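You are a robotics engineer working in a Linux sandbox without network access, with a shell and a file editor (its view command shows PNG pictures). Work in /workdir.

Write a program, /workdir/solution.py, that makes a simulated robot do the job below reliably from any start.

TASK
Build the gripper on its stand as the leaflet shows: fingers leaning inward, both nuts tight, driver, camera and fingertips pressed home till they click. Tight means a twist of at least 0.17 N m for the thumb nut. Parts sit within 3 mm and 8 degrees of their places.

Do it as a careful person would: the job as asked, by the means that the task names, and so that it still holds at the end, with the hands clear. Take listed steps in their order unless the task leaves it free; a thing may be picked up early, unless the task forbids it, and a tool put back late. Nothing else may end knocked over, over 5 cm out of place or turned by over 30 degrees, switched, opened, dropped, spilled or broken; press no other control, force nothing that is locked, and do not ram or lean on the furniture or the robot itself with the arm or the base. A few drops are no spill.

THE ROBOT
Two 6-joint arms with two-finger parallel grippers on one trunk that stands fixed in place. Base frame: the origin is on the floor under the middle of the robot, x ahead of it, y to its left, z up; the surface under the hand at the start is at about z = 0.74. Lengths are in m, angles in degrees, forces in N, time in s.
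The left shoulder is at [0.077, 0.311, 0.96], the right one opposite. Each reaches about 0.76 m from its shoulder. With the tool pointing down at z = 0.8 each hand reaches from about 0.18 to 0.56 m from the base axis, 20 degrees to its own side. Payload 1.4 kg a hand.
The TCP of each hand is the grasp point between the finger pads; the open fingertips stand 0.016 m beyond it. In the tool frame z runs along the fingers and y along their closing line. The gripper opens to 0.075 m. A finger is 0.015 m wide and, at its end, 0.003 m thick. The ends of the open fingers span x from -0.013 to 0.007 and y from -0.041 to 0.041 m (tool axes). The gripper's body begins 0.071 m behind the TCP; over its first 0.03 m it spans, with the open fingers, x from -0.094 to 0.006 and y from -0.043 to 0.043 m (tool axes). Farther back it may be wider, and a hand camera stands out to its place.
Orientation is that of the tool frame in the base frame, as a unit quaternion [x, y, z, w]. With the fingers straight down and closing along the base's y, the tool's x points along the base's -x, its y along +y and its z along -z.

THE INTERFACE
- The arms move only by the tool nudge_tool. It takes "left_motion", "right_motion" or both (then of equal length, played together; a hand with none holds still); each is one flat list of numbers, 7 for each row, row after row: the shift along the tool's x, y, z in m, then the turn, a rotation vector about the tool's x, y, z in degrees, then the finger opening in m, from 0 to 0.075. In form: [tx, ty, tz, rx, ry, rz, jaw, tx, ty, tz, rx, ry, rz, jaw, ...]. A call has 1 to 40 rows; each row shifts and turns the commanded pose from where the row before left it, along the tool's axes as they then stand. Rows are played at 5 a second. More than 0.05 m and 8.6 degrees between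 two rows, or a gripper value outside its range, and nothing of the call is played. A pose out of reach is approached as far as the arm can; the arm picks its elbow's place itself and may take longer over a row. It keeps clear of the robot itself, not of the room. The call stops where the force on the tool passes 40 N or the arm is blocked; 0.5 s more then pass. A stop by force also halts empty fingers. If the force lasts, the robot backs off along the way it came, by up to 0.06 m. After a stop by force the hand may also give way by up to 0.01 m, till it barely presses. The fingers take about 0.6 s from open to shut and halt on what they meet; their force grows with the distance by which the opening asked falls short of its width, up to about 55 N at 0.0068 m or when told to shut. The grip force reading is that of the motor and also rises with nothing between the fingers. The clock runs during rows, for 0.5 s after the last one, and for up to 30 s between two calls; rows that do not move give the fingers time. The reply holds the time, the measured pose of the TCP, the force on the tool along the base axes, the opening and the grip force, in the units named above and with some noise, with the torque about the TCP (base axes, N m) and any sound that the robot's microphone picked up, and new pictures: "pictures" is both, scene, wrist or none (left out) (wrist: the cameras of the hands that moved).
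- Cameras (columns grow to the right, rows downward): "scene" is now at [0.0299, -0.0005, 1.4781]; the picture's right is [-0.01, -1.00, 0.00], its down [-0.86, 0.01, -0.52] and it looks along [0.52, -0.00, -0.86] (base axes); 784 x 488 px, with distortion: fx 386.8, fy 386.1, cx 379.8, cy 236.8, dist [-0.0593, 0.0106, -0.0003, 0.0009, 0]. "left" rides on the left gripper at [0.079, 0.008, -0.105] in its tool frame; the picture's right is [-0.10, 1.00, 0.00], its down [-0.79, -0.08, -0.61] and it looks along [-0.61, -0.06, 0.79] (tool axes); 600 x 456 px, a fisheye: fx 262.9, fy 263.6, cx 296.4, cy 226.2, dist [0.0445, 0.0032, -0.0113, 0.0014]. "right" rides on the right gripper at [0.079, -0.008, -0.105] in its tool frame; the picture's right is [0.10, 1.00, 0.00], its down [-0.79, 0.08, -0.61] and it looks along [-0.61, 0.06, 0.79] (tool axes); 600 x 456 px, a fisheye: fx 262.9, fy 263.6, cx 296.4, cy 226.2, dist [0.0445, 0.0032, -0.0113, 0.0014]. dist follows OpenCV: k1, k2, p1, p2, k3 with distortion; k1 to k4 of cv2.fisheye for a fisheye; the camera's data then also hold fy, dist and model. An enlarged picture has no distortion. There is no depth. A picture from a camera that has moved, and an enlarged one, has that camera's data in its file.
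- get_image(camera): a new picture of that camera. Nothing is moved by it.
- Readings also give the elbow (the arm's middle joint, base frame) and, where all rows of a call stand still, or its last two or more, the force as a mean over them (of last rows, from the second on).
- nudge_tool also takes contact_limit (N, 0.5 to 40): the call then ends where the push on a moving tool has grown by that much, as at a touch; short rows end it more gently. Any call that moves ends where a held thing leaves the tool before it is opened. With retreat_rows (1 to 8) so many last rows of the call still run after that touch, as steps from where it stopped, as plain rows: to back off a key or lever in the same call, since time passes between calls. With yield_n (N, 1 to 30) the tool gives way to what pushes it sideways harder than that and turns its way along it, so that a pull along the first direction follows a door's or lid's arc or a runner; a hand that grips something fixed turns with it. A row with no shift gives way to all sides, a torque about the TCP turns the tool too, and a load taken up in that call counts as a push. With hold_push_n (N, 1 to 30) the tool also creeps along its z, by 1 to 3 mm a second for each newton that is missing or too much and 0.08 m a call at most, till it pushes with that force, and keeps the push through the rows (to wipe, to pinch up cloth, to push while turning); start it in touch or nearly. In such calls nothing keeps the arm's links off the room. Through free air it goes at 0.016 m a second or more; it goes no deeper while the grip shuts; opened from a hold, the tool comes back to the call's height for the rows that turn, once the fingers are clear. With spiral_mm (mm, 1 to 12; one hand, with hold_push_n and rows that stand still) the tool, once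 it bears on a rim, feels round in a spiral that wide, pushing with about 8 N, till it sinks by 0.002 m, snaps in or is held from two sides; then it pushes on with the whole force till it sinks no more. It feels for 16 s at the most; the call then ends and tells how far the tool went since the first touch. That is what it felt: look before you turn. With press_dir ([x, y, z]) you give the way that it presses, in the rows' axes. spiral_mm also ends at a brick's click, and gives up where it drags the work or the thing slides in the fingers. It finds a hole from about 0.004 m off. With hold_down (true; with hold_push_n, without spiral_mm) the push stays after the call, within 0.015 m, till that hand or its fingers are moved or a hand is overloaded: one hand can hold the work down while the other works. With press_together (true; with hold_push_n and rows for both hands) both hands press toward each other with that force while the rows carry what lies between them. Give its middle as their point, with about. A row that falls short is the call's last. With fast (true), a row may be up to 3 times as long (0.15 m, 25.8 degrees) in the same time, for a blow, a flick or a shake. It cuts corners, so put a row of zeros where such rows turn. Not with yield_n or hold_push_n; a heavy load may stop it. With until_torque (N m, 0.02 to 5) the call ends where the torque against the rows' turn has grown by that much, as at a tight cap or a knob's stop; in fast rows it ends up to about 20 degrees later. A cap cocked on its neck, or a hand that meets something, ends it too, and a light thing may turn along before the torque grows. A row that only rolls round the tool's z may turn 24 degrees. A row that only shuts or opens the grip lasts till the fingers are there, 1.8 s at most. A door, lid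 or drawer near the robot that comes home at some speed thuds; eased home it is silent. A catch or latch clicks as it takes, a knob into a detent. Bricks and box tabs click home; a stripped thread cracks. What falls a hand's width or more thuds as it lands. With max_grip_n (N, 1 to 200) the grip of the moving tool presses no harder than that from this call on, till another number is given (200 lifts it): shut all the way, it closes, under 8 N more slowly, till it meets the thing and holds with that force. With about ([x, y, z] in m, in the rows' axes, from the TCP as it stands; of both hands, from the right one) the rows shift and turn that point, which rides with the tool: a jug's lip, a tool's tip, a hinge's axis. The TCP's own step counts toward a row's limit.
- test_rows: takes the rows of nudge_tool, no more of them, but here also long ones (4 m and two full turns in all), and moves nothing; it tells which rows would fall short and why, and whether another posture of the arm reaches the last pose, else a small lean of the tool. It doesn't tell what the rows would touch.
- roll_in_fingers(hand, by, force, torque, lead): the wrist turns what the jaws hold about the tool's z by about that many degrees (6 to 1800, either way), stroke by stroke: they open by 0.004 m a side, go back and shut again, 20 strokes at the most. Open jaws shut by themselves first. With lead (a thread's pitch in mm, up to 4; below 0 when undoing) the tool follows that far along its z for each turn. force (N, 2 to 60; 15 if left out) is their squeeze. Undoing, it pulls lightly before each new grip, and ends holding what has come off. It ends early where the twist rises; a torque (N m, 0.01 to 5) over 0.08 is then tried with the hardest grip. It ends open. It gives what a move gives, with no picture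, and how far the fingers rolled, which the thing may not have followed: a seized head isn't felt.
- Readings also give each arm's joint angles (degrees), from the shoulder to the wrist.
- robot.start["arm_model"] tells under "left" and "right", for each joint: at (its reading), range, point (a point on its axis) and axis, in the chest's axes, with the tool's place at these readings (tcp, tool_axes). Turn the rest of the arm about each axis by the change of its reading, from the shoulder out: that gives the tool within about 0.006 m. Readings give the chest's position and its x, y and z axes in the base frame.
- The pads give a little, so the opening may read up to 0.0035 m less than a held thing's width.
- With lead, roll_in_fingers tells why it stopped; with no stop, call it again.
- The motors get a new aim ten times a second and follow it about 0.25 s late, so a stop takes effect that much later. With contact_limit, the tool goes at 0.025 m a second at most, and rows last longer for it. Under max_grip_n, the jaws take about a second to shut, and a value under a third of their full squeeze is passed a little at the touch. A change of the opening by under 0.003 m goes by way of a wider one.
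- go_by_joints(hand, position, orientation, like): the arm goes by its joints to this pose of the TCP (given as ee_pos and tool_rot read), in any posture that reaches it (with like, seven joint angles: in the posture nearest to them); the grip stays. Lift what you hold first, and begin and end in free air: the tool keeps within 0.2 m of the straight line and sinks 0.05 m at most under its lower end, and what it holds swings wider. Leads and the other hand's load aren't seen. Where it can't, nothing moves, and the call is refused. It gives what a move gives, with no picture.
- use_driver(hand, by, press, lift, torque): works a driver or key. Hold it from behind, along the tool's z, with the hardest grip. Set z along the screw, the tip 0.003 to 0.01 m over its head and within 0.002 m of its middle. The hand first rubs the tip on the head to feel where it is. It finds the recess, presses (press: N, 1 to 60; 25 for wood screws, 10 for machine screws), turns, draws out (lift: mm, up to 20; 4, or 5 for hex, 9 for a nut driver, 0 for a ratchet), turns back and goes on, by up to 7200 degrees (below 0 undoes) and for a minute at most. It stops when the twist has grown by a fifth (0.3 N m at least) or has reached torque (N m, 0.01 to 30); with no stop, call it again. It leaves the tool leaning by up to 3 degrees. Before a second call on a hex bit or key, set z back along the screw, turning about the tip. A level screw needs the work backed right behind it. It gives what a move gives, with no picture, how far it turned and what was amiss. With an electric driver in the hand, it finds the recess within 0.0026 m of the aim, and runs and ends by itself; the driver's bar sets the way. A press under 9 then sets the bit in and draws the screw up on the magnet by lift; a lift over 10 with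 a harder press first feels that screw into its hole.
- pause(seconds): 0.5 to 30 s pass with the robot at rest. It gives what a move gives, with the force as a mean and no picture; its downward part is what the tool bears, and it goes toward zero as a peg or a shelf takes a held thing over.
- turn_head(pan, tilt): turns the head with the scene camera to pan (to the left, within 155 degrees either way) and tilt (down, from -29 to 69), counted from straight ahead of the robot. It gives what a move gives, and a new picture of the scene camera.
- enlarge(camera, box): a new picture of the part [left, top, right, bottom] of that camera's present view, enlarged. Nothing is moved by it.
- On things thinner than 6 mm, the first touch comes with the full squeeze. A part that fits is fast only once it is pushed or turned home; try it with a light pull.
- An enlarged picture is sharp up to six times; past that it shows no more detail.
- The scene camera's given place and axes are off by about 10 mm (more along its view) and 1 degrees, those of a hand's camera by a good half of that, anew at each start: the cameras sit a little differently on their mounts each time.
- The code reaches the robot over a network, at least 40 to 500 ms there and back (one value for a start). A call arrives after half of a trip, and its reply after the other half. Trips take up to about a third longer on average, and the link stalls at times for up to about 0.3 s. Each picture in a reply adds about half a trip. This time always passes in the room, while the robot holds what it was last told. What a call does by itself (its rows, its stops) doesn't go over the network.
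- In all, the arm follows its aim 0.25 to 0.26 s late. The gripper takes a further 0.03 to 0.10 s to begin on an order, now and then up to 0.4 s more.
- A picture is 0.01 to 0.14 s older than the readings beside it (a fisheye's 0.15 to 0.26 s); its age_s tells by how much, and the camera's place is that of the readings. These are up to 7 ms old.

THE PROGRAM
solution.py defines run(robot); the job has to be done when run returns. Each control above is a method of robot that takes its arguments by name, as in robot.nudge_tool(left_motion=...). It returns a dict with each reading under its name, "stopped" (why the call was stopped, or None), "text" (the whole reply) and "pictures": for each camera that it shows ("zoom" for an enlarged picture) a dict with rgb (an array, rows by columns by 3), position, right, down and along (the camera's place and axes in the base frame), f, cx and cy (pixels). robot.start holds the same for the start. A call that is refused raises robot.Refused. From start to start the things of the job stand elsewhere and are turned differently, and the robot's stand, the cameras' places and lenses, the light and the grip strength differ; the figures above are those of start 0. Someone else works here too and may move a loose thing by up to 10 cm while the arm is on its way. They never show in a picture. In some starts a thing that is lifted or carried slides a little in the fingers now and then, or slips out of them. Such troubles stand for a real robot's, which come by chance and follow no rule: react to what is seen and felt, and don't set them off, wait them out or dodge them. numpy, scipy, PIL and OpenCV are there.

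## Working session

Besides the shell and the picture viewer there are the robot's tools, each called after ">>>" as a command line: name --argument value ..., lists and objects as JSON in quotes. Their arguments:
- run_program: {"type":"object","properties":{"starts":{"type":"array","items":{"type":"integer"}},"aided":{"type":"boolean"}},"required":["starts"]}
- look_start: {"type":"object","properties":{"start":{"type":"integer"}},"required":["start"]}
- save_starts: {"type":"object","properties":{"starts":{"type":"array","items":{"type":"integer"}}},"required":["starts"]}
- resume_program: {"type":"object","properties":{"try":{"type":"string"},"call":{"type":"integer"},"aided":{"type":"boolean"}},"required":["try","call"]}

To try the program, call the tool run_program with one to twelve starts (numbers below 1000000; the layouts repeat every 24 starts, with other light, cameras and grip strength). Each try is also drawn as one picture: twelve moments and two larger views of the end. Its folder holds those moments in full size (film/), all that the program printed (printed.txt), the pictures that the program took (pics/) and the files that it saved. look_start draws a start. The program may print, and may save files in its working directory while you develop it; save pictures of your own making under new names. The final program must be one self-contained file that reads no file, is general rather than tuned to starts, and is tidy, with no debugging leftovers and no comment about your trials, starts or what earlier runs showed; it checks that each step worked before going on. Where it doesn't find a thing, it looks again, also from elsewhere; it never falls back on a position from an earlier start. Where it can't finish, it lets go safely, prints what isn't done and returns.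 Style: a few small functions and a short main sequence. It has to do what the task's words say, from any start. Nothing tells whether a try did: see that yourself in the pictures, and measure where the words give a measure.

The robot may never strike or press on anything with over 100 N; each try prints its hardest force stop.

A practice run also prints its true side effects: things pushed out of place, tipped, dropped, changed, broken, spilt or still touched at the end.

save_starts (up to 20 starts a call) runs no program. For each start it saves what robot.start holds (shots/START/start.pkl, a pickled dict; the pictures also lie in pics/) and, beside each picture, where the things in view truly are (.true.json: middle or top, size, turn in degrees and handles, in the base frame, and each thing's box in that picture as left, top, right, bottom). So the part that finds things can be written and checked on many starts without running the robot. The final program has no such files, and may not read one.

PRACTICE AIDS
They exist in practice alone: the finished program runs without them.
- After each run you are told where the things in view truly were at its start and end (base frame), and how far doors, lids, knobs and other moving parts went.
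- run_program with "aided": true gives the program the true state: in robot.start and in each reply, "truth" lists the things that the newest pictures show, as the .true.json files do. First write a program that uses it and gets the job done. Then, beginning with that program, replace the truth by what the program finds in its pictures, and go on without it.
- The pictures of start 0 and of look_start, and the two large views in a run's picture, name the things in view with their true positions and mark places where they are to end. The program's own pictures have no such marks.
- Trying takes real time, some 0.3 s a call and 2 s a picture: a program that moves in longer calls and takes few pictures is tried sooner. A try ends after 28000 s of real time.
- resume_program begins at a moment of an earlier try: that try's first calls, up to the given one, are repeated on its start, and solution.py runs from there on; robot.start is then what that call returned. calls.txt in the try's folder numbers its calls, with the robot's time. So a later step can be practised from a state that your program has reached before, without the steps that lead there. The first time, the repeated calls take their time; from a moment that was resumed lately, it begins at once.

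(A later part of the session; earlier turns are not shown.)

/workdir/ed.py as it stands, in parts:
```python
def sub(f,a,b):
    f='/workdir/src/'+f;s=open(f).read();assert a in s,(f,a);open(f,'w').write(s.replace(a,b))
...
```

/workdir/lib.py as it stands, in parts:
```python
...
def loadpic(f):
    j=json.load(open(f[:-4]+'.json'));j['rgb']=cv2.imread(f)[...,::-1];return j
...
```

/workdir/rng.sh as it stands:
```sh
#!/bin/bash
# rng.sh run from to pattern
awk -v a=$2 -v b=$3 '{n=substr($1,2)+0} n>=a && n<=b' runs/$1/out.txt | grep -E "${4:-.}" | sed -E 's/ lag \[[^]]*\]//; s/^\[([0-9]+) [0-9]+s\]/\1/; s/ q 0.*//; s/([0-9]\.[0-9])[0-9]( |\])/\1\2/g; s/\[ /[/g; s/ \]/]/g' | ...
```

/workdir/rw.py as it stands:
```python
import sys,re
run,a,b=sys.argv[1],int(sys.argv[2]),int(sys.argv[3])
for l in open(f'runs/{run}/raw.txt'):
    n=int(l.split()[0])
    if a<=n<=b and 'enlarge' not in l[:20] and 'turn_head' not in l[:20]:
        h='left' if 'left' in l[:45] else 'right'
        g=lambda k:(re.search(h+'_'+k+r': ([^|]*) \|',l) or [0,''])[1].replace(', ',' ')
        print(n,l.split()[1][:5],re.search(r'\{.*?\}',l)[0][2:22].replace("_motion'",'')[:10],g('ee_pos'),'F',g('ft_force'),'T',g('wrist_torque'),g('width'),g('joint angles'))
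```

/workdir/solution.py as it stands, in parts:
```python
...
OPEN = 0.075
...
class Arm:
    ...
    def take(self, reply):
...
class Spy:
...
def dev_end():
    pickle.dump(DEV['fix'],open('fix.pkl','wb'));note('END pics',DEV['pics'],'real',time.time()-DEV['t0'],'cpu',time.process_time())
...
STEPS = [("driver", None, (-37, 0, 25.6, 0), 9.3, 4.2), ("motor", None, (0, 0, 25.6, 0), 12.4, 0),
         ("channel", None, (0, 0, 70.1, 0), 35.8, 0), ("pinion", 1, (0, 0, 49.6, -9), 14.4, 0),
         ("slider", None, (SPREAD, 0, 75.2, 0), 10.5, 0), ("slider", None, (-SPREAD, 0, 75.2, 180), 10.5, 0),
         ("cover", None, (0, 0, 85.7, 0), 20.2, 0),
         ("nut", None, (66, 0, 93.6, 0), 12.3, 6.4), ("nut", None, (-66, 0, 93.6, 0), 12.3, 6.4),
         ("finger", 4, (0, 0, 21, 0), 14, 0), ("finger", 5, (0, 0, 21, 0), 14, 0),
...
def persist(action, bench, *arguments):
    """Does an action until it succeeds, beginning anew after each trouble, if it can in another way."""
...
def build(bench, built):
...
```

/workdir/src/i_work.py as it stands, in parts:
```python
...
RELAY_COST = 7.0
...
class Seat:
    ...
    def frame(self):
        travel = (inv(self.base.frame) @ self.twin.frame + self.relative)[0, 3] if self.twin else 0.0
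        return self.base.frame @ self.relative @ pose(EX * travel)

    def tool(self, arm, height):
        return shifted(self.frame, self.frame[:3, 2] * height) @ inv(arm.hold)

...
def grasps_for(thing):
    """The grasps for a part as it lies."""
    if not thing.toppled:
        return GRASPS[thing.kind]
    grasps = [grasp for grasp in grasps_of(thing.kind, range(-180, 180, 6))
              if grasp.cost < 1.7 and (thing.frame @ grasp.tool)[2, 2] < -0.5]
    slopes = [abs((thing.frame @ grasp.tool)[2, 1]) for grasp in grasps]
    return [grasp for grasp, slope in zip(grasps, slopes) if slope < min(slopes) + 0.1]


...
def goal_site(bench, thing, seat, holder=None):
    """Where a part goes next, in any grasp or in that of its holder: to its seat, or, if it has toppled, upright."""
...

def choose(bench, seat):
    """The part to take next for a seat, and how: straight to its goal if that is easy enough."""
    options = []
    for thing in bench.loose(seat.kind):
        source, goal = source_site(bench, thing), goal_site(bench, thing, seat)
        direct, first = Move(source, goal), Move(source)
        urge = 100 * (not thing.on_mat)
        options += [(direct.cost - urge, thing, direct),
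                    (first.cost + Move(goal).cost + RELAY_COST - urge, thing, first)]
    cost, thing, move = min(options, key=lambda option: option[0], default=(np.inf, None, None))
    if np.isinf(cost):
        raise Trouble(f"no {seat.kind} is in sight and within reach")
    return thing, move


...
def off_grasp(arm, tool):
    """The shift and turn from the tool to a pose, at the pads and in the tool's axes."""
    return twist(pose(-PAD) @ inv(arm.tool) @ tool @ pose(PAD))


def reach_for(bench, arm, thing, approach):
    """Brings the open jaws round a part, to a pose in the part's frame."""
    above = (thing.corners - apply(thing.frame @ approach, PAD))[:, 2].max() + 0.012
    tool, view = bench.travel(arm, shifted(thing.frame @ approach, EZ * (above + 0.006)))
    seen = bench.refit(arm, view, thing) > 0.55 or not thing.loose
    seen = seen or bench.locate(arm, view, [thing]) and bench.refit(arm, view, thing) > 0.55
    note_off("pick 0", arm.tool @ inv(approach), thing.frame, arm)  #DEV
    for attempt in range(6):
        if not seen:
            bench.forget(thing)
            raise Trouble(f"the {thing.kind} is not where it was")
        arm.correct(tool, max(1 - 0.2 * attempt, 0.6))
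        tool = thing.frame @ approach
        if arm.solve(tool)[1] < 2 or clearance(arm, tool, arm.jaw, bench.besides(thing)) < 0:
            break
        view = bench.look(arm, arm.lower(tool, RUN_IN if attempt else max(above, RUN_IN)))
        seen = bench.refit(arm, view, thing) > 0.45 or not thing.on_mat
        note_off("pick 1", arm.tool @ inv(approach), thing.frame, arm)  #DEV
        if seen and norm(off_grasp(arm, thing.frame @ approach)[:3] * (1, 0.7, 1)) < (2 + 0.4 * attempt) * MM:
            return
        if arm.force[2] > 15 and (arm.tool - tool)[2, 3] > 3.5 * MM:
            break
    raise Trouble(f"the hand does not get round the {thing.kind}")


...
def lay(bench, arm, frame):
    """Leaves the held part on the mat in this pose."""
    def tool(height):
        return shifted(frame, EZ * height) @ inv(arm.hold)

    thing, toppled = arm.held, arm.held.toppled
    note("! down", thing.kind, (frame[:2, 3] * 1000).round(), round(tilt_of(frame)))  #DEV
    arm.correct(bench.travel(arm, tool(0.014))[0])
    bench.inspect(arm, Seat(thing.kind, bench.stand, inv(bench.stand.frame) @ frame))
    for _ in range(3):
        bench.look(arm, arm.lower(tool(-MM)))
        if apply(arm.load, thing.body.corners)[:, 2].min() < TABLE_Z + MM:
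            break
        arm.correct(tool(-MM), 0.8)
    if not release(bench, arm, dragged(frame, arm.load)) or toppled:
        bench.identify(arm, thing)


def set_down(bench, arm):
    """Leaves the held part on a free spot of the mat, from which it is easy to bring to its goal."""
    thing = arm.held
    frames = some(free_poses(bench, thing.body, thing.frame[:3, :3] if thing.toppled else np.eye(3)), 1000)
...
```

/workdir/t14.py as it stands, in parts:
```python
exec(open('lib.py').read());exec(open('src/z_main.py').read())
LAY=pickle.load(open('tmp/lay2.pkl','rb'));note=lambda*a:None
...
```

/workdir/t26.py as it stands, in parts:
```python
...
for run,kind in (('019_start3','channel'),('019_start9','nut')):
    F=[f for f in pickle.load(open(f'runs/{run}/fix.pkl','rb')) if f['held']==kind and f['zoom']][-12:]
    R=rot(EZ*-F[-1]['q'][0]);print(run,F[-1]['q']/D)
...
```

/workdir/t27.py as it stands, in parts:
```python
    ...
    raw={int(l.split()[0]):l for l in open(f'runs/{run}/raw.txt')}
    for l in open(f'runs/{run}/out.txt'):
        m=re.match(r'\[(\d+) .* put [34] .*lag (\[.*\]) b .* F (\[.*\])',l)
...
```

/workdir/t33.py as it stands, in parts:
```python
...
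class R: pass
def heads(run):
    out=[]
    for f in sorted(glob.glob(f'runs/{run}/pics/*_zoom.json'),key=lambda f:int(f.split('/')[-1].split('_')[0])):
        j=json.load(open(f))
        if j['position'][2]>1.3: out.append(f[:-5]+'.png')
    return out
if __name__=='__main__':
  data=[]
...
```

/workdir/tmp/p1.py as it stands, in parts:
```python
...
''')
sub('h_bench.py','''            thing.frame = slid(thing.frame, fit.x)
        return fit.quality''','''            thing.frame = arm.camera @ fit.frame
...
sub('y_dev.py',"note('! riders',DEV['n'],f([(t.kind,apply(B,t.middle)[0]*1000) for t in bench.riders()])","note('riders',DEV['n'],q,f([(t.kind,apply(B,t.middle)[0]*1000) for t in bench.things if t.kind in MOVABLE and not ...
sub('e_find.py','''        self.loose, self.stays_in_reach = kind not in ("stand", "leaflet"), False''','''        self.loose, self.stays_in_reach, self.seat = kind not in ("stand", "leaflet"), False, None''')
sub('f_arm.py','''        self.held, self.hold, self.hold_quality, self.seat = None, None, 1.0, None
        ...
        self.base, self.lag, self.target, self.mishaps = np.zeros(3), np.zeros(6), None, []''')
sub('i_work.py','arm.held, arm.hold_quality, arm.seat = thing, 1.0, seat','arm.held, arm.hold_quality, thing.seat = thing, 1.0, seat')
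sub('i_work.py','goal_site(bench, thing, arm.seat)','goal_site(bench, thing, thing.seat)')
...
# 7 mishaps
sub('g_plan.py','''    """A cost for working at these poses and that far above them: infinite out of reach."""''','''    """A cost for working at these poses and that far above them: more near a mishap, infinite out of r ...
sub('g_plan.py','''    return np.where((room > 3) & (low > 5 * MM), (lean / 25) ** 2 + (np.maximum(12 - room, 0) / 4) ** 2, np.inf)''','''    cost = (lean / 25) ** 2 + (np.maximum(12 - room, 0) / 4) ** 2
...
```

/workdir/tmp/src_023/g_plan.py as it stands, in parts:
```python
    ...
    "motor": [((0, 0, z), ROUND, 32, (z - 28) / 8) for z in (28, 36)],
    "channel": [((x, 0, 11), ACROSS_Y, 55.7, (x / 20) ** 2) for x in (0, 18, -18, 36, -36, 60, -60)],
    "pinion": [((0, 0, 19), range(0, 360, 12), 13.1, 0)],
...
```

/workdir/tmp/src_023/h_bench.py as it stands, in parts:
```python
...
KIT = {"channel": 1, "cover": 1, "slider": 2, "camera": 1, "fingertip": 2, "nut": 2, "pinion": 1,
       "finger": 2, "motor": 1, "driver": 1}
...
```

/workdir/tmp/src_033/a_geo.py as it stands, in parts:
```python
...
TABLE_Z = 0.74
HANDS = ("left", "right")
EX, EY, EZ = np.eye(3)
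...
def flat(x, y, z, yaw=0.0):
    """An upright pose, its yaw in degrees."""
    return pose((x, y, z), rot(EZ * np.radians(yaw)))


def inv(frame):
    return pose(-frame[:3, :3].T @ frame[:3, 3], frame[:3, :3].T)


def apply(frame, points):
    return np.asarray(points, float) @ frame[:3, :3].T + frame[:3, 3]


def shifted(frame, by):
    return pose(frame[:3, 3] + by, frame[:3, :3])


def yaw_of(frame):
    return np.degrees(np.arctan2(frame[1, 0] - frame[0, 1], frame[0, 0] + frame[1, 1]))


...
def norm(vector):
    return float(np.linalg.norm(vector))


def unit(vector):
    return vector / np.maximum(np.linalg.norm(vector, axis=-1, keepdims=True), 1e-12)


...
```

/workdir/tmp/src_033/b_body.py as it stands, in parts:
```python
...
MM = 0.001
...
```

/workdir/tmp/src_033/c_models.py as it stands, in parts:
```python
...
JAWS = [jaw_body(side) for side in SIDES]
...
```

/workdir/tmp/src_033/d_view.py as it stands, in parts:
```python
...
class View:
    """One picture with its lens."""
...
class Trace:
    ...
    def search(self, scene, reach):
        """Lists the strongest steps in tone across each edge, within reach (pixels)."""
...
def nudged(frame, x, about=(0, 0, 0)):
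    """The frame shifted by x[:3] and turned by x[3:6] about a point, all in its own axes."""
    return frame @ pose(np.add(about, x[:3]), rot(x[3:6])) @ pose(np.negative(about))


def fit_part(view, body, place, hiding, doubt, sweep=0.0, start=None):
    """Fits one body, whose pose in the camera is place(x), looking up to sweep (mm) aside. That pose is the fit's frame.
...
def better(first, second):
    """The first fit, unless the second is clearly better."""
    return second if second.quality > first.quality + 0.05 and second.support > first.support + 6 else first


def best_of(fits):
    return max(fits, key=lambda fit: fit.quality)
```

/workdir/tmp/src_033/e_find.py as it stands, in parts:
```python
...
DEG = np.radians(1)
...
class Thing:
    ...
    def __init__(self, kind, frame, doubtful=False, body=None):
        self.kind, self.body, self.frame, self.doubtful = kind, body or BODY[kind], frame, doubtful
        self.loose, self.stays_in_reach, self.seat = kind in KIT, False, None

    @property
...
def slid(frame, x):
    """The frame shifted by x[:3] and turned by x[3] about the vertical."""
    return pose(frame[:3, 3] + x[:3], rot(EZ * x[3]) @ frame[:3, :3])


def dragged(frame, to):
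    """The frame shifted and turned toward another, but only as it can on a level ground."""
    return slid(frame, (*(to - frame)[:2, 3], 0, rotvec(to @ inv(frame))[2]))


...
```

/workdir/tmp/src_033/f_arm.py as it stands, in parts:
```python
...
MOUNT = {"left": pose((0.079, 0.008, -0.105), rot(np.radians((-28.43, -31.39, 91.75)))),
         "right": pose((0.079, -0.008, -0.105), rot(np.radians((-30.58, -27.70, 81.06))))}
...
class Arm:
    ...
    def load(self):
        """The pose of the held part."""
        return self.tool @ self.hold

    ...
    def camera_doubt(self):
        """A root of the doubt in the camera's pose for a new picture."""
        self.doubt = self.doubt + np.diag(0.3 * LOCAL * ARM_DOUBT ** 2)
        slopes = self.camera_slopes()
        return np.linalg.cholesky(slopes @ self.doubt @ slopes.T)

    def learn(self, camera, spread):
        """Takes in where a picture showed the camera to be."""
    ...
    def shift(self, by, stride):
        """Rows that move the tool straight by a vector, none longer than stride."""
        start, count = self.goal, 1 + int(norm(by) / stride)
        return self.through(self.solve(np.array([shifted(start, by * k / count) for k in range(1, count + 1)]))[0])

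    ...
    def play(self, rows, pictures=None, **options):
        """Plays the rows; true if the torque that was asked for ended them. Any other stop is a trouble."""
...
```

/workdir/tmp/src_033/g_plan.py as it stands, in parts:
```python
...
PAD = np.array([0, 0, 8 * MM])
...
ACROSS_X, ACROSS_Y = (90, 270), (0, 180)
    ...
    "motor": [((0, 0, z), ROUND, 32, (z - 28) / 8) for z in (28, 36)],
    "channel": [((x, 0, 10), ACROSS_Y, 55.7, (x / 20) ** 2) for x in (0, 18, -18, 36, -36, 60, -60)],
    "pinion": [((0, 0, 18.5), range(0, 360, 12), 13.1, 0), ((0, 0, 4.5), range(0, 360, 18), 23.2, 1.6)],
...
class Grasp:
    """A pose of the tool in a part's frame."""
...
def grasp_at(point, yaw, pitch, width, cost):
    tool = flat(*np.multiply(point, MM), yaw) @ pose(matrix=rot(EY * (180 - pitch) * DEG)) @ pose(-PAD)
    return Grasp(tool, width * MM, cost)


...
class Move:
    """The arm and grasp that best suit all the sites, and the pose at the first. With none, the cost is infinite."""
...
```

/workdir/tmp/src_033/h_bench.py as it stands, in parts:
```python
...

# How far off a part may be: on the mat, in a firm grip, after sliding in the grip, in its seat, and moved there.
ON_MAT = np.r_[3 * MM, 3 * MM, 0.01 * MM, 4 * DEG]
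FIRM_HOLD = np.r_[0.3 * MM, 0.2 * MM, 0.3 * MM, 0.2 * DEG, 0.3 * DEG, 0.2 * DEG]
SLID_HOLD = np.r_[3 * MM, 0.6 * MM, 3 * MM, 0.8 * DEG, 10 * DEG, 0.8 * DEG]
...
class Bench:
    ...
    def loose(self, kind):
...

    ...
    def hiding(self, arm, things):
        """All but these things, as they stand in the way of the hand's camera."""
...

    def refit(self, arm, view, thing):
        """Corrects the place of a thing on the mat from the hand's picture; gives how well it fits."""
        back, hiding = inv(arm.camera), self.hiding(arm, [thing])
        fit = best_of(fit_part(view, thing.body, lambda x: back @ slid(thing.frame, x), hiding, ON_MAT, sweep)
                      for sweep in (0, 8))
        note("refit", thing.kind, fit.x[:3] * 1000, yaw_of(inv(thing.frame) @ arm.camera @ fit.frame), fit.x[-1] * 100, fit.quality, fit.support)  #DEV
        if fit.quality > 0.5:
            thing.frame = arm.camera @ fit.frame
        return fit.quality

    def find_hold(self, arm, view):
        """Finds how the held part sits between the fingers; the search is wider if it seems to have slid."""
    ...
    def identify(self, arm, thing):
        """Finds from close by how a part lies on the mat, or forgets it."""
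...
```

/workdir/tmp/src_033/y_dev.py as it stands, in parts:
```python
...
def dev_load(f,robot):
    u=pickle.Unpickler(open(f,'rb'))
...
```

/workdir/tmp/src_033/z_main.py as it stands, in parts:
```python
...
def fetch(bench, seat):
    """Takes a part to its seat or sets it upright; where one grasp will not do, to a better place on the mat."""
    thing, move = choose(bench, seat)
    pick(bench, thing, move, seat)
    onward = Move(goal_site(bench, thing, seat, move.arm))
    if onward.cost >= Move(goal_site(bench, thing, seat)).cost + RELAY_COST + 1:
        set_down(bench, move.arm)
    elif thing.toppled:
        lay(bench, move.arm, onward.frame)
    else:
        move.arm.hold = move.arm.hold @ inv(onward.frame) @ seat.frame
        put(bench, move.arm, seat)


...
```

```bash
cd /workdir && N=60 W=150 ./rng.sh 033_start101 556 612 "=====|put|TROUBLE|>>|hold|down|identify|seat|moved|search|refit"; python rw.py 033_start101 584 590 | cut -c1-170; N=30 W=150 ./rng.sh 033_start104 94 104 "=====|pick|put|TROUBLE|>>|hold|down|identify|seat|moved|search"; python rw.py 033_start104 95 100 | cut -c1-170
```

```text
558 ===== camera True right 22 [0. 0. 20.] 44.0 2.7 skew 0.00
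560 refit camera [-0.1 -0.0 -0.] -0.0 0.9 0.8 79.65
561 refit camera [0.0 -0.0 -0.] -0.0 0.9 0.8 94.10
562 refit camera [0.1 -0.0 -0.] -0.2 0.6 0.7 77.60
563 refit camera [-0.1 0.0 -0.] 0.2 0.8 0.8 84.45
564 refit camera [0.6 -0.4 -0.] -0.3 0.1 0.7 65.00
564 hold [0.6 0. -0.3 0.3 0.3 0.1] -0.80
565 ! down camera [420. 80.] 0
572 seat camera 0.8 [-0.6 -0.4 2.2] [-0.1 -0.0 0.1] 0.7 114.85
576 ===== camera True left 42 [0. 0. 20.] 44.0 3.2 skew 0.00
577 refit camera [2.4 4.2 -0.] 0.3 2.2 0.7 60.75
578 refit camera [2.6 6.7 -0.] 0.2 0.1 0.5 23.70
579 refit camera [4.4 -2.0 0.] -1.0 -0.2 0.5 25.30
580 refit camera [0.0 0.0 0.] -0.6 -0.1 0.5 24.75
581 refit camera [-1.8 1.1 0.] 0.8 -0.0 0.6 35.40
581 hold [-0.9 -1.6 -0.2 -0.2 0.3 -0.9] -1.20
585 put 0 [-2.7 0.4 70.8] [-2.8 0.9 0.7] b 65 F [-0.7 -1. 2.4]
587 put 1 [-3.2 0.5 36.3] [-0.6 2.6 0.8] b 72 F [-20.9 5.1 30.9]
588 >> nudge_tool ['stopped in row 3 (left hand): the force on the tool passed its limit at 45 N (the readings are from after the stop); the commanded
588 TROUBLE stopped in row 3 (left hand): the force on the tool passed its limit at 45 N (the readings are from after the stop); the commanded pose is
589 ! down camera [300. -120.] 0
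595 seat camera 0.4 [-3.7 1.1 3.9] [-0.7 -0.2 -2.0] 0.7 -2.45
596 seat camera 0.4 [-4.1 0.5 4.0] [-0.7 -0.3 -1.4] 0.5 -3.10
597 ! identify camera 0.6 [306.3 -125.2 754.3] [0. 0. -1.] ([0.315, -0.141, 0.754], 0)
601 ===== camera True right 168 [0. 0. 20.] 44.0 0.0 skew 0.00
603 refit camera [-4.9 4.5 0.] -0.3 -0.2 0.3 -8.20
603 TROUBLE the camera is not where it was
607 search scene camera [310.9 -138.0 750.0] 0.9 0.00
609 ! identify camera 0.9 [309.7 -136.8 754.3] [0. 0. 1.] ([0.315, -0.141, 0.754], 0)
612 ===== camera True right 42 [0. 0. 20.] 44.0 3.5 skew 0.00
584 nudge left: 8, ' [0.37 -0.1127 0.8994] F [-0.7 -1.0 2.4] T [0.03 0.0 0.07] 0.0428 [60.9 37.1 0.0 79.8 34.5 126.3 53.8]
586 nudge left: 9} [0.3719 -0.1132 0.8646] F [-20.9 5.1 30.9] T [-0.06 -0.28 -0.14] 0.0428 [63.2 39.9 0.0 86.6 22.7 134.5 51.6]
588 nudge left: 9} [0.3772 -0.1147 0.8743] F [-6.7 7.3 8.3] T [-0.06 -0.02 -0.08] 0.0428 [63.6 38.9 0.0 88.3 18.8 137.5 50.8]
589 nudge left: 10} [0.376 -0.1112 0.9058] F [-0.1 -1.0 -3.8] T [0.0 -0.03 0.02] 0.0428 [63.1 36.4 0.0 83.8 27.4 135.9 50.7]
590 go_by hand': 'le [0.375 -0.1132 0.9138] F [3.6 -7.8 -0.5] T [0.05 0.11 -0.05] 0.0428 [63.4 35.7 0.0 83.5 27.7 136.4 50.8]
94 ===== channel True left 34 [0. 0. 10.] 55.7 4.0 skew 0.00
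95 pick 0 [-1.7 -1.9 37.0] [-0.1 0.3 0.5] b 131 F [-0.7 -2. 4.7]
96 pick 1 [-1.2 2.7 -1.1] [0.2 0.4 0.3] b 133 F [-10.7 0.3 23.4]
97 pick 1 [-0.5 0.7 -1.1] [0.0 0.0 0.1] b 133 F [-11.8 -1.2 26.3]
98 >> nudge_tool ['stopped in row 1 (left hand): the force on the tool passed its limit at 40 N (the readings are from after the stop); the commanded 
98 TROUBLE stopped in row 1 (left hand): the force on the tool passed its limit at 40 N (the readings are from after the stop); the commanded pose is 
103 ===== channel True left 34 [0. 0. 10.] 55.7 6.2 skew 0.00
104 pick 0 [-1.6 1.0 34.5] [0.1 0.4 0.7] b 131 F [-0.3 -1.5 4.]
95 nudge left: 40,  [0.3704 0.2834 0.7941] F [-0.7 -2.0 4.7] T [0.04 0.08 0.08] 0.072 [-1.9 10.5 0.0 145.6 -7.3 76.4 -16.4]
96 nudge left: 10,  [0.37 0.2881 0.7543] F [-10.7 0.3 23.4] T [0.5 -0.02 0.24] 0.072 [-2.8 20.4 0.0 147.2 -18.3 76.2 -17.5]
97 nudge left: 9, ' [0.3708 0.2865 0.7541] F [-11.8 -1.2 26.3] T [0.74 -0.07 0.33] 0.072 [-2.5 20.5 0.0 147.3 -18.8 76.1 -17.4]
98 nudge left: 1, ' [0.3703 0.2837 0.7556] F [-4.9 -0.6 10.6] T [0.47 -0.18 0.15] 0.066 [-2.5 20.2 0.0 147.4 -18.8 75.3 -17.2]
99 nudge left: 1} [0.3688 0.2796 0.7568] F [-3.2 -1.8 7.1] T [0.38 -0.17 0.17] 0.0746 [-2.2 19.9 0.0 147.4 -18.2 74.5 -16.8]
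100 nudge left: 10} [0.3727 0.2838 0.8] F [0.1 0.3 -5.1] T [-0.04 -0.11 -0.02] 0.0749 [-2.4 9.4 0.0 145.3 -6.5 75.5 -17.0]
```

```bash
cd /workdir && N=40 W=150 ./rng.sh 033_start107 33 56 "=====|pick|put|TROUBLE|>>|hold|down|identify|seat|moved|search"; python - <<'EOF'
import re,glob
n=0
for f in sorted(glob.glob('runs/03*/out.txt')):
    if 'start102' in f: continue
    for l in open(f):
        if 'pick 1' in l:
            n+=1;v=[list(map(float,x.split())) for x in re.findall(r'\[([-\d. ]+)\]',l)]
            if v[0][2]>2 and v[-1][2]>13: print(f[5:17],l.split()[0],v[0],v[-1])
print(n)
EOF
```

```text
33 seat nut 0.7 [0.2 0.0 0.8] [-0.0 -0.0 0.0] 0.7 44.00
33 ===== fingertip True right 42 [0. 0. 20.] 21.0 10.3 skew -16.00
35 pick 0 [-2.7 -0.5 51.7] [0.1 0.5 0.8] b 12 F [1.1 -1. -0.4]
36 pick 1 [1.4 1.0 6.9] [-0.1 -0.8 0.3] b 24 F [1.5 0.5 1.8]
37 pick 1 [-1.4 0.3 -0.9] [-0.0 0.1 0.0] b 23 F [-9.7 -2.6 3.3]
38 hold [-1.1 -0.2 -2.2 -2.0 0.2 -2.1] 2.30
39 TROUBLE the grip missed the fingertip
43 ===== fingertip True left 46 [0. 6. 20.] 15.0 7.3 skew -8.00
46 pick 0 [-0.5 -4.6 53.6] [0.6 1.6 -9.4] b 10 F [-3.6 0.8 1.2]
46 TROUBLE the hand does not get round the fingertip
50 ===== fingertip True right 46 [0. 0. 20.] 21.0 10.0 skew -8.00
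52 pick 0 [-1.5 -0.6 25.2] [0.2 -0.0 -0.3] b 22 F [6.5 0.5 0.7]
53 pick 1 [0.1 2.0 0.5] [-0.1 0.1 0.2] b 21 F [-10.5 -3.9 2.6]
54 pick 1 [-0.1 -0.6 0.5] [0.1 -0.1 0.9] b 22 F [-13.3 -3.3 1.6]
55 hold [-1.5 -0.1 1.7 0.5 0.3 0.6] -0.80
56 ! down fingertip [420. -40.] 0
1171
```

```bash
cd /workdir && N=60 W=170 ./rng.sh 033_start101 574 598 "fix|held|pick|tight|mount"; N=5 ./rng.sh 033_start101 0 60 "mount"
```

```text
577 fix 216 left fisheye 0.6 [2.5 0.6 0.1] [0.2 -0.4 0.4]
577 pick 0 [-2.5 -5. 36.9] [1.1 0.2 -1.0] b 67 F [-5.6 0.4 2.]
578 fix 217 left fisheye 0.6 [1.7 0.3 1.8] [0.1 -0.1 -0.0]
578 pick 1 [-0.8 -9.3 -0.5] [-0.1 0.1 0.5] b 69 F [-3.8 0.4 1.5]
579 fix 218 left fisheye 0.6 [0.6 0.7 0.4] [0.1 0.0 0.0]
579 pick 1 [-5.1 2.4 0.6] [0.1 0.0 1.1] b 68 F [-2.4 -0.2 2.4]
580 fix 219 left fisheye 0.6 [-0.7 -0. 0.0] [0.0 0.0 0.0]
580 pick 1 [-1.6 0.9 -0.2] [-0.0 -0.0 0.6] b 66 F [-0.4 -0.3 2.5]
581 fix 220 left fisheye 0.6 [-0.5 -0.3 -0.5] [0.0 0.0 0.0]
584 fix 221 left fisheye 0.7 [-0.0 -0.2 0.3] [-0.4 -0.1 -0.1]
585 fix 222 left zoom 0.7 [0.6 -1.2 0.8] [0.3 -0.0 0.0]
585 held firm 0.4 [-0.3 0.0 -0.1] [0.0 0.2 -0.0] 0.1 -10.05
585 held wide 0.5 [-1.9 0.4 2.6] [0.1 3.1 -0.3] 0.1 12.55
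587 fix 223 left zoom 0.3 [0.3 9.4 -0.8] [-0.9 -0.8 -0.3]
587 held firm 0.3 [-0.0 0.0 -0.0] [-0.0 -0.2 0.0] -0.0 -14.25
587 held wide 0.5 [3.2 -0.4 -2.8] [0.0 6.3 -0.4] -0.1 14.80
591 fix 224 left fisheye 0.6 [0.8 0.8 2.7] [0.2 -0.1 -0.2]
592 fix 225 left zoom 0.6 [0.2 0.6 0.1] [0.0 -0.1 -0.0]
592 held firm 0.3 [0.1 0.0 0.1] [0.0 -0.3 -0.0] 0.1 -17.15
592 held wide 0.4 [0.0 -0.0 -0.0] [-0.2 -1.9 0.0] 0.0 3.95
593 fix 226 left fisheye 0.7 [-0.2 -0.1 0.3] [-0.0 0.1 0.0]
595 fix 227 left zoom 0.7 [1.4 -0.8 -0.6] [0.1 -0.0 -0.0]
596 fix 228 left zoom 0.7 [0.2 0.0 0.8] [-0.1 -0.0 -0.0]
597 fix 229 left zoom 0.7 [-0.1 0.5 -0.1] [0.0 0.0 -0.0]
0 mount left [0.7 -0.2 3.6] [-0.0 -0.1 -0.0] 0.91
2 mount right [-0.9 7.1 2.9] [-0.3 -0.2 -0.1] 0.87
```

```bash
cd /workdir && python - <<'EOF'
import cv2,numpy as np
d='runs/033_start101/'
ims=[cv2.imread(d+f'f{n}.jpg') for n in (216,217,220,222,223,227)]
ims=[cv2.resize(i,(int(i.shape[1]*456/i.shape[0]),456),interpolation=cv2.INTER_AREA) for i in ims]
ims=[i[:,(i.shape[1]-456)//2:][:,:456] for i in ims]
cv2.imwrite('tmp/m1.png',np.vstack([np.hstack(ims[:3]),np.hstack(ims[3:])]))
EOF
```

```text
(no output)
```

View /workdir/tmp/m1.png

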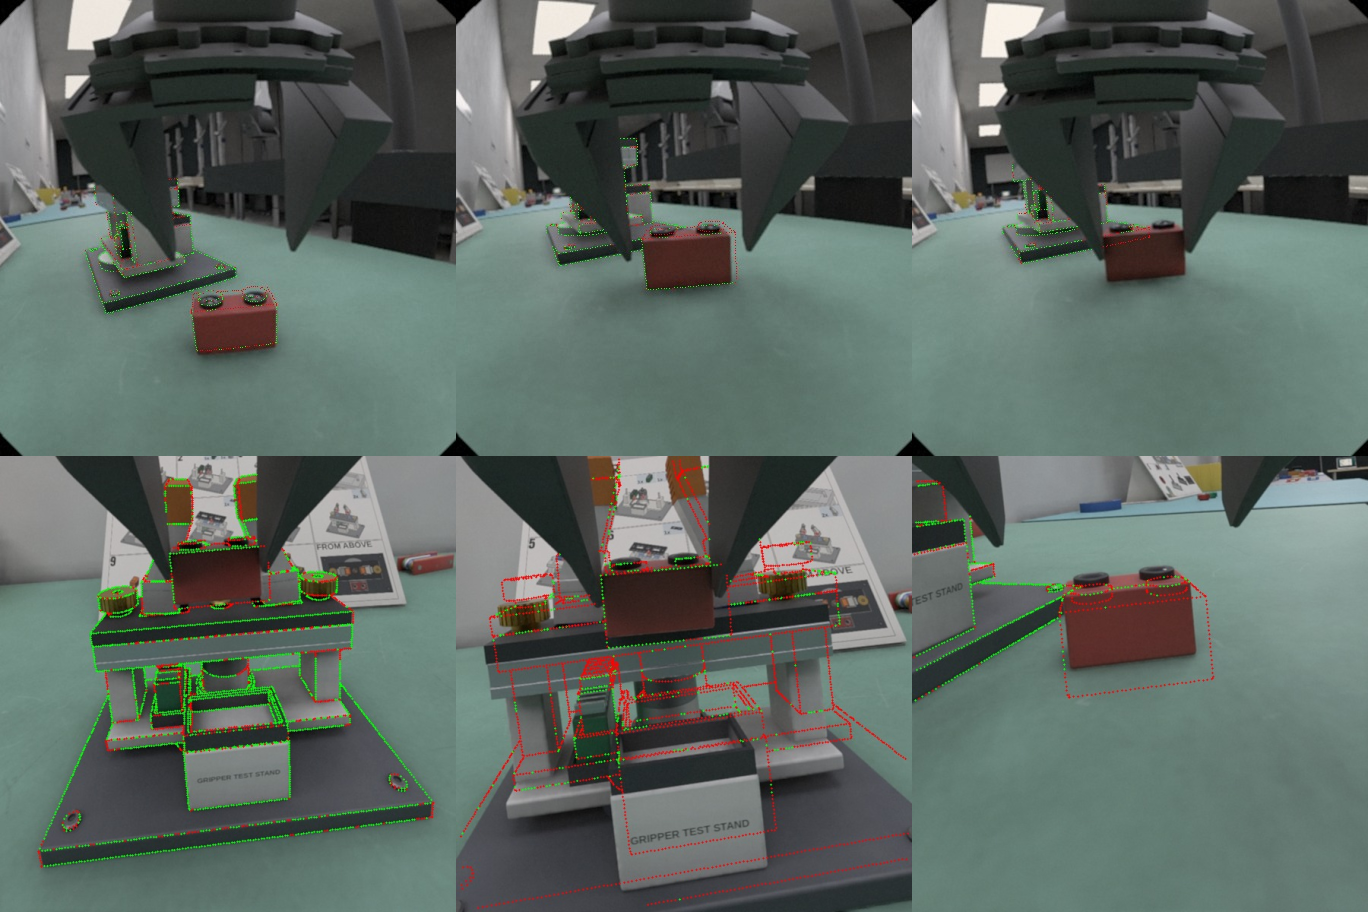

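```bash
cd /workdir && python - <<'EOF'
import re,glob,collections,numpy as np
B=collections.defaultdict(list);H=collections.defaultdict(list);Rf=collections.defaultdict(list);hi=[]
for f in sorted(glob.glob('runs/03*/out.txt'))+sorted(glob.glob('runs/02[789]*/out.txt')):
    kind=None;last=None
    for l in open(f):
        w=l.split()
        if '=====' in l: kind=w[3];pitch=w[6]
        if 'pick 1' in l and 'start102' not in f:
            v=[list(map(float,x.split())) for x in re.findall(r'\[([-\d. ]+)\]',l)];b=int(re.search(r' b (\d+)',l)[1]);B[b//4*4].append(np.linalg.norm(v[-1]))
            if b>124: hi.append((f[5:17],kind,pitch,b,round(np.linalg.norm(v[-1]))))
        if f>'runs/03':
          if ' held ' in l and '>>' not in l: last=float(w[4])
          if 'put 1' in l and last: H[kind].append(last)
          if ' refit ' in l: Rf[w[3]].append(float(w[-2]))
print({b:(len(v),int(np.median(v)),int(max(v))) for b,v in sorted(B.items()) if b>100});print(hi[::2])
for k in H: print(k,np.percentile(H[k],[0,2,10,50]).round(2),np.percentile(Rf[k],[2,10,50]).round(2))
EOF
```

```text
{104: (60, 3, 10), 108: (68, 3, 12), 112: (41, 3, 10), 116: (60, 4, 18), 120: (51, 3, 30), 124: (34, 3, 15), 128: (33, 3, 12), 132: (22, 3, 28), 136: (5, 4, 9), 140: (3, 27, 30)}
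[('030_start65/', 'slider', '10', 125, 4), ('030_start73/', 'camera', '42', 131, 3), ('030_start75/', 'channel', '46', 129, 6), ('030_start76/', 'slider', '0', 126, 2), ('030_start76/', 'fingertip', '10', 129, 4), ('030_start76/', 'camera', '42', 132, 3), ('031_start85/', 'nut', '10', 132, 4), ('031_start86/', 'slider', '10', 125, 3), ('031_start88/', 'fingertip', '30', 125, 4), ('031_start93/', 'camera', '42', 129, 3), ('031_start94/', 'channel', '34', 128, 4), ('032_start76/', 'slider', '0', 126, 3), ('032_start76/', 'fingertip', '10', 128, 4), ('032_start76/', 'camera', '42', 132, 4), ('032_start97/', 'camera', '42', 131, 5), ('032_start98/', 'cover', '26', 131, 11), ('033_start100', 'slider', '0', 126, 2), ('033_start100', 'finger', '0', 128, 3), ('033_start100', 'camera', '42', 131, 4), ('033_start103', 'channel', '26', 139, 4), ('033_start103', 'camera', '42', 126, 4), ('033_start104', 'channel', '34', 133, 29), ('033_start104', 'slider', '30', 132, 3), ('033_start104', 'cover', '22', 127, 3), ('033_start106', 'driver', '30', 133, 4), ('033_start106', 'driver', '30', 132, 3), ('033_start108', 'driver', '18', 129, 4), ('033_start109', 'nut', '10', 134, 2), ('033_start109', 'fingertip', '18', 129, 4), ('033_start111', 'cover', '30', 136, 9), ('027_start12/', 'driver', '18', 129, 3), ('027_start12/', 'channel', '38', 126, 5), ('027_start13/', 'nut', '10', 143, 4), ('027_start13/', 'fingertip', '18', 129, 3), ('027_start57/', 'channel', '38', 142, 30), ('027_start57/', 'nut', '10', 134, 4), ('028_start21/', 'camera', '38', 130, 3), ('028_start22/', 'channel', '34', 128, 3), ('029_start16/', 'fingertip', '30', 127, 4), ('029_start22/', 'channel', '34', 128, 3), ('029_start22/', 'fingertip', '26', 137, 2), ('029_start32/', 'channel', '34', 133, 7), ('029_start32/', 'slider',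 '30', 133, 4), ('029_start32/', 'cover', '18', 125, 4)]
driver [0.62 0.7  0.71 0.79] [0.73 0.78 0.85]
motor [0.62 0.64 0.66 0.76] [0.65 0.7  0.8 ]
channel [0.51 0.53 0.71 0.84] [0.15 0.7  0.82]
pinion [0.64 0.65 0.76 0.85] [0.23 0.65 0.76]
slider [0.65 0.7  0.74 0.84] [0.68 0.75 0.84]
cover [0.79 0.81 0.87 0.94] [0.86 0.9  0.96]
nut [0.62 0.67 0.72 0.79] [0.73 0.79 0.88]
finger [0.67 0.71 0.78 0.84] [0.   0.68 0.82]
fingertip [0.6  0.66 0.72 0.85] [0.27 0.64 0.85]
camera [0.53 0.66 0.68 0.73] [0.54 0.61 0.74]
```

```bash
cd /workdir && python - <<'EOF'
exec(open('ed.py').read())
sub('e_find.py','''        self.loose, self.stays_in_reach, self.seat = kind in KIT, False, None
''','''        self.loose, self.stays_in_reach, self.seat, self.stops = kind in KIT, False, None, 0
''')
sub('i_work.py','''    """The grasps for a part as it lies."""
    if not thing.toppled:
''','''    """The grasps for a part as it lies, with the jaws' ends clear of the mat."""
    def lifted(grasp):
        lowest = apply(thing.frame @ grasp.tool, JAWS[0].filled[0].corners)[:, 2].min()
        return Grasp(shifted(grasp.tool, thing.frame[2, :3] * max(TABLE_Z + 2 * MM - lowest, 0)), grasp.width, grasp.cost)

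    if not thing.toppled:
''')
sub('i_work.py','''    return [grasp for grasp, slope in zip(grasps, slopes) if slope < min(slopes) + 0.1]
''','''    return [lifted(grasp) for grasp, slope in zip(grasps, slopes) if slope < min(slopes) + 0.1]
''')
sub('i_work.py','''def choose(bench, seat):
''','''def relay_cost(thing):
    """The cost of a stop on the mat, which grows with each stop that the part has made already."""
    return RELAY_COST * (1 + thing.toppled + thing.stops)


def choose(bench, seat):
''')
sub('i_work.py','''first.cost + Move(goal).cost + RELAY_COST - urge''','''first.cost + Move(goal).cost + relay_cost(thing) - urge''')
sub('z_main.py','''Move(goal_site(bench, thing, seat)).cost + RELAY_COST + 1:
        set_down(bench, move.arm)
''','''Move(goal_site(bench, thing, seat)).cost + relay_cost(thing) + 1:
        thing.stops += 1
        set_down(bench, move.arm)
''')
sub('i_work.py','''        bench.identify(arm, thing)


def set_down''','''        bench.identify(arm, thing)
    else:
        thing.frame = dragged(frame, thing.frame)


def set_down''')
sub('i_work.py','''        if seen and norm(off_grasp(arm, thing.frame @ approach)[:3] * (1, 0.7, 1)) < (2 + 0.4 * attempt) * MM:
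            return
        if arm.force[2] > 15 and (arm.tool - tool)[2, 3] > 3.5 * MM:
            break
''','''        touching = arm.force[2] > 15
        if seen and norm(off_grasp(arm, thing.frame @ approach)[:3] * (1, 0.7, 1)) < (2 + 0.4 * attempt) * MM:
            return arm.play(arm.shift(EZ * 2 * MM, MM) if touching else [])
        if touching and (arm.tool - tool)[2, 3] > 2.5 * MM:
            break
''')
sub('g_plan.py','''"channel": [((x, 0, 10), ACROSS_Y''','''"channel": [((x, 0, 11), ACROSS_Y''')
sub('h_bench.py','''        back, hiding = inv(arm.camera), self.hiding(arm, [thing])
        fit = best_of(fit_part(view, thing.body, lambda x: back @ slid(thing.frame, x), hiding, ON_MAT, sweep)
                      for sweep in (0, 8))
''','''        back, hiding = inv(arm.camera), self.hiding(arm, [thing])

        def fitted(doubt, sweep):
            return fit_part(view, thing.body, lambda x: back @ slid(thing.frame, x), hiding, doubt, sweep)

        fit = best_of([fitted(ON_MAT, 0), fitted(ON_MAT, 8)])
        if fit.quality < 0.75:
            fit = better(fit, fitted(NEAR_MAT, 8))
''')
sub('h_bench.py','''# How far off a part may be: on the mat, in a firm grip, after sliding in the grip, in its seat, and moved there.
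ON_MAT = np.r_[3 * MM, 3 * MM, 0.01 * MM, 4 * DEG]
''','''# How far off a part may be, usually and at worst: on the mat, in the grip, and in its seat.
ON_MAT = np.r_[3 * MM, 3 * MM, 0.01 * MM, 4 * DEG]
NEAR_MAT = np.r_[8 * MM, 8 * MM, 2.5 * MM, 4 * DEG]
''')
EOF
cat lib.py | head -30; ls runs/033_start101/pics | awk -F_ '$1>=576 && $1<=597' | grep png | tr '\n' ' '
```

```text
import json,os,pickle,sys,time,glob
for _f in sorted(glob.glob('/workdir/src/[a-y]_*.py')): exec(compile(open(_f).read(),_f,'exec'))
np.set_printoptions(precision=2,suppress=True,linewidth=200)
D=np.radians(1)
_s=open('/workdir/pm.py').read();exec(_s[_s.index('def draw'):_s.index('def tool_of')])
def truthpose(t):
    n=t['name'].split()[-1];T=flat(*t['centre'],t['yaw'])@pose(-BODY[n].middle);T[2,3]=t['foot_top_z'][0];return n,T
def loadpic(f):
    j=json.load(open(f[:-4]+'.json'));j['rgb']=cv2.imread(f)[...,::-1];return j
def widefix(view,things,camera,own,n=40,sd=(.02,3)):
    best=None
    for st in np.random.default_rng(1).normal(size=(n,6))*np.linspace(0,1.5,n)[:,None]:
        d=np.r_[[sd[0]]*3,[sd[1]*D]*3];k=view.focal[0]/263
        f=Fit([view],lambda x:[scene_of(things,nudged(camera,x))+own],d*2,12*k,40*min(k,3),st*d)
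        if best is None or f.quality>best.quality: best=f
        if best.quality>.62: break
    return best.quality,nudged(camera,best.x)
576_zoom.png 578_zoom.png 580_zoom.png 582_zoom.png 584_zoom.png 586_zoom.png 588_zoom.png 590_zoom.png 592_zoom.png 594_zoom.png 596_zoom.png 
```

```bash
cd /workdir && cat > t45.py <<'EOF'
exec(open('t33.py').read().split("if __name__")[0])
def pic_of(run,n):
    F=pickle.load(open(f'runs/{run}/fix.pkl','rb'));names=[int(l.split()[3]) for l in open(f'runs/{run}/out.txt') if l.split()[2:3]==['fix']]
    fx=F[names.index(n)];p=(fx['reading']@MOUNT[fx['hand']])[:3,3]
    c=[(norm(np.array(json.load(open(f))['position'])-p),f) for f in glob.glob(f'runs/{run}/pics/*_{"zoom" if fx["zoom"] else fx["hand"]}.json')]
    d,f=min(c);return fx,View(loadpic(f[:-5]+'.png')),d
def pose_arm(b,fx,width):
    arm=b.arms[HANDS.index(fx['hand'])];arm.joints,arm.reading,arm.width,arm.mount=fx['q'],fx['reading'],width,fx['mount'];arm.camera_doubt();arm.learn(fx['cam'],fx['spread']);return arm
if __name__=='__main__':
  run='033_start101';b,built=dev_load(glob.glob(f'runs/{run}/ck_13_*')[0],R())
  th=b.loose('camera')[0];g=grasp_at((0,0,20),90,42,44,0)
  fx,v,d=pic_of(run,216);arm=pose_arm(b,fx,.06);print(d)
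  f=arm.tool@inv(g.tool);th.frame=flat(*f[:2,3],TABLE_Z+.0022,yaw_of(f))
  for n in (216,217,218,219):
    fx,v,d=pic_of(run,n);arm=pose_arm(b,fx,.06);b.refit(arm,v,th);print(d,th.frame[:3,3]*1000,off_grasp(arm,th.frame@g.tool)[:3]*1000)
  b.things.remove(th)
  for n in (222,223,225):
    fx,v,d=pic_of(run,n);arm=pose_arm(b,fx,.0428);arm.held,arm.hold,arm.hold_quality=th,inv(g.tool),1
    b.find_hold(arm,v)
    back,hiding=inv(arm.mount),b.hiding(arm,[])[:-1];sight=unit(PAD-arm.mount[:3,3])*(1,0,1)
    for s in (-10,-5,5,10):
        f=fit_part(v,th.body,lambda x:nudged(back,x,PAD)@inv(g.tool),hiding,SLID_HOLD,9,(*(sight*s*MM),0,0,0));print('   ',s,f.quality.round(2),f.x[:3]*1000,f.x[3:6]/DEG)
EOF
python t45.py
```

```text
0.0013324444227817472
[555 0s] refit camera [ 1.54 -0.84 -3.06] 0.57 0.10 0.90 100.00
0.0013324444227817472 [419.12  79.87 739.14] [26.56  1.94 30.06]
[555 0s] refit camera [-0.14 -2.43 0. ] 0.38 -0.27 0.80 74.50
0.0013747809844189582 [418.98  77.44 739.14] [-2.19  1.19  5.49]
[555 0s] refit camera [-0.35 -0.52 0. ] 0.38 -0.23 0.77 61.70
0.0015610228707457273 [418.63  76.93 739.14] [-10.24   2.34  14.13]
[555 0s] refit camera [-0.66 0.32 0. ] 0.35 -0.28 0.75 57.05
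0.001359831900015418 [417.96  77.24 739.14] [-10.29  -1.79  13.08]
[555 0s] held firm 0.43 [-0.15 -0.1 -0.21] [ 0.03 -0.09 -0.06] -0.35 -4.50
[555 0s] held wide 0.51 [0.41 0.66 0.78] [0.1 9.66 0.13] -0.03 9.55
    -10 0.44 [ 0.57  0.76 -1.79] [ 0.05  4.43 -0.33]
    -5 0.42 [-0.26  0.8  -0.84] [ 0.17  3.98 -0.17]
    5 0.48 [-2.74  0.65  2.15] [ 0.2   3.14 -0.21]
    10 0.49 [-2.93  0.58  2.41] [ 0.14  3.15 -0.27]
[555 0s] held firm 0.38 [-0.03 0.07 -0.23] [ 0.07 -0.12 -0.12] -0.80 -14.65
[555 0s] held wide 0.54 [ 1.27 -0.83 -2.58] [-0.3 -1.64 -0.77] -0.07 21.50
    -10 0.52 [ 2.08  1.36 -3.92] [ 0.5   3.42 -0.58]
    -5 0.48 [ 1.43  0.57 -2.82] [ 0.23 -1.02 -0.65]
    5 0.47 [-0.57  0.72 -0.71] [ 0.3   3.15 -0.1 ]
    10 0.45 [-4.15  0.12  3.63] [ 0.15  1.98 -0.35]
[555 0s] held firm 0.28 [-0.17 0.09 -0.2 ] [ 0.01 -0.08 -0.02] -0.39 -38.10
[555 0s] held wide 0.47 [-2.87 -0.53 -0.61] [-0.09 10.94 -0.34] 0.08 3.60
    -10 0.38 [ 0.72 -0.67 -1.98] [ 0.23  1.87 -0.53]
    -5 0.4 [-1.48 -0.82  0.77] [ 0.13  1.29 -0.22]
    5 0.38 [-2.6   0.34  2.04] [ 0.15  0.58 -0.33]
    10 0.44 [-4.51 -0.16  4.39] [ 0.22  0.07 -0.24]
```

```bash
cd /workdir && cat mkx.sh; ls -t exp | head -3; cat exp/$(ls -t exp | head -1) | head -40; sed -n '305,320p' runs/033_start102/calls.txt | cut -c1-100; python t44.py nut slider
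```

```text
#!/bin/bash
cd /workdir; cat $(ls src/[a-y]_*.py) exp/$1.py > solution.py
e11.py
e10.py
e9.py

def run(robot):
    robot=Spy(robot);bench,built=dev_load('/workdir/runs/019_start7/ck_8_178.pkl',robot)
    for a in bench.arms:
        a.clicked=False;a.take(robot.start);a.command=a.reading;a.anchored=False;a.jaw=min(a.width,OPEN)
    nut=built[7];seat=Seat(bench.stand,flat(.066,0,.0936,0));h=1.46*MM;nut.frame=shifted(seat.frame,EZ*h)
    arm,G=nut_arc(bench,nut,seat);note('arc',arm.hand,G[0].pitch,len(G)*8-8)
    arm.play(arm.shift(EZ*.03,.01))
    T=lambda g:shifted(seat.frame,EZ*h)@g.tool
    arm.wait(0,.036)
    aim,_=bench.travel(arm,shifted(T(G[0]),EZ*.015));arm.correct(aim);arm.play(arm.lower(T(G[0])));check_seat(bench,arm,nut)
    arm.lag=np.zeros(6)
    def tr():
        t=min((t for t in DEV['truth'] if 'nut' in t['name']),key=lambda t:norm(t['centre']-seat.frame[:3,3]));return t['yaw'],t['foot_top_z'][0],t['tilt']
    for k,(grip,ut) in enumerate([(10,None)]*9+[(10,None),(15,None),(20,.1),(20,.2),(30,.2),(30,.3),(200,.3),(200,.4),(200,.6)]):
        arm.play(arm.wait(1,0.0)+arm.wait(2),max_grip_n=grip);t0=arm.reply[arm.hand+'_wrist_torque'][2];w=arm.width;y0=yaw_of(arm.reading@pose(matrix=rot(EY*np.pi)))
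        st=arm.play(arm.through([arm.solve(T(g))[0] for g in G[1:]]),**({'until_torque':ut} if ut else {}));r=arm.reply;y1=yaw_of(arm.reading@pose(matrix=rot(EY*np.pi)))
        arm.play(arm.wait(1,.036));t1=arm.reply[arm.hand+'_wrist_torque'][2]
        if st: arm.anchor()
        arm.play(arm.through([arm.solve(T(g))[0] for g in G[max(0,int((y0-y1)%360/8)-1)::-1]])+arm.wait(1))
        nut.frame=shifted(seat.frame,EZ*h);check_seat(bench,arm,nut);h=max((nut.frame-seat.frame)[2,3],0)
        note('RES',k,grip,ut,st,'turn',y0-y1,'w',w*1000,r[arm.hand+'_gripper_force'],t0,np.array(r[arm.hand+'_wrist_torque']),t1,np.array(r[arm.hand+'_ft_force']),'h',(nut.frame-seat.frame)[2,3]*1000,tr())
    note([t for t in DEV['truth'] if 'nut' in t['name']])
305 971.9 s nudge_tool
306 972.9 s nudge_tool
307 974.8 s nudge_tool
308 975.9 s turn_head
309 977.4 s go_by_joints
310 983.5 s nudge_tool
311 984.5 s turn_head
312 985.3 s enlarge
313 1016.1 s nudge_tool
314 1019.3 s nudge_tool
315 1020.8 s nudge_tool
316 1022.7 s nudge_tool
317 1048.6 s nudge_tool
318 1049.6 s nudge_tool
319 1052.2 s nudge_tool
320 1053.1 s go_by_joints
nut 41 [ 0.6 -0.1  0.8] ['D1>3 tip4', 'D1>3 tip6', 'R1>3 tip5']
nut 90 [-0.9  0.5  0. ] ['D8>20 tip5', 'D6>10 tip4', "Trouble('there is no room on t"]
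nut 180 [ 0.  0. -1.] ['D10>100 tip2', 'D10>100 tip2', 'D10>100 tip2']
slider 116 [ 0.6  0.7 -0.4] ['R9>52 tip-2', 'D12>59 tip-1', 'D11>52 tip-2']
slider 142 [ 0.6  0.2 -0.8] ['D9>55 tip2', 'R8>55 tip3', 'D8>55 tip2']
slider 97 [-1.   0.  -0.1] ['D10>17 tip2', 'D8>17 tip2', 'R8>17 tip2']
slider 118 [ 0.   0.9 -0.5] ['D13>48 tip6', 'D10>38 tip6', 'D10>38 tip5']
slider 118 [-0.  -0.9 -0.5] ['D7>28 tip5', 'D7>28 tip5', 'R7>28 tip5']
```

```bash
cd /workdir && cat > mkr.sh <<'EOF'
#!/bin/bash
# mkr.sh checkpoint nsteps : resume build from a checkpoint
cd /workdir; cat src/[a-z]_*.py > solution.py; cat >> solution.py <<EOT

def run(robot):
    robot=Spy(robot);bench,built=dev_load('/workdir/$1',robot)
    for t in bench.things: t.__dict__.setdefault('stops',0)
    for a in bench.arms:
        a.take(robot.start);a.command=a.reading;a.anchored=False;a.jaw=min(a.width,OPEN)
    del STEPS[len(built)+$2:]
    try: build(bench,built)
    except Trouble as t: print('NOT DONE',t)
    persist(back_off,bench);dev_end()
EOT
EOF
chmod +x mkr.sh; ./mkr.sh runs/033_start102/ck_8_307.pkl 1
```

```text
(no output)
```

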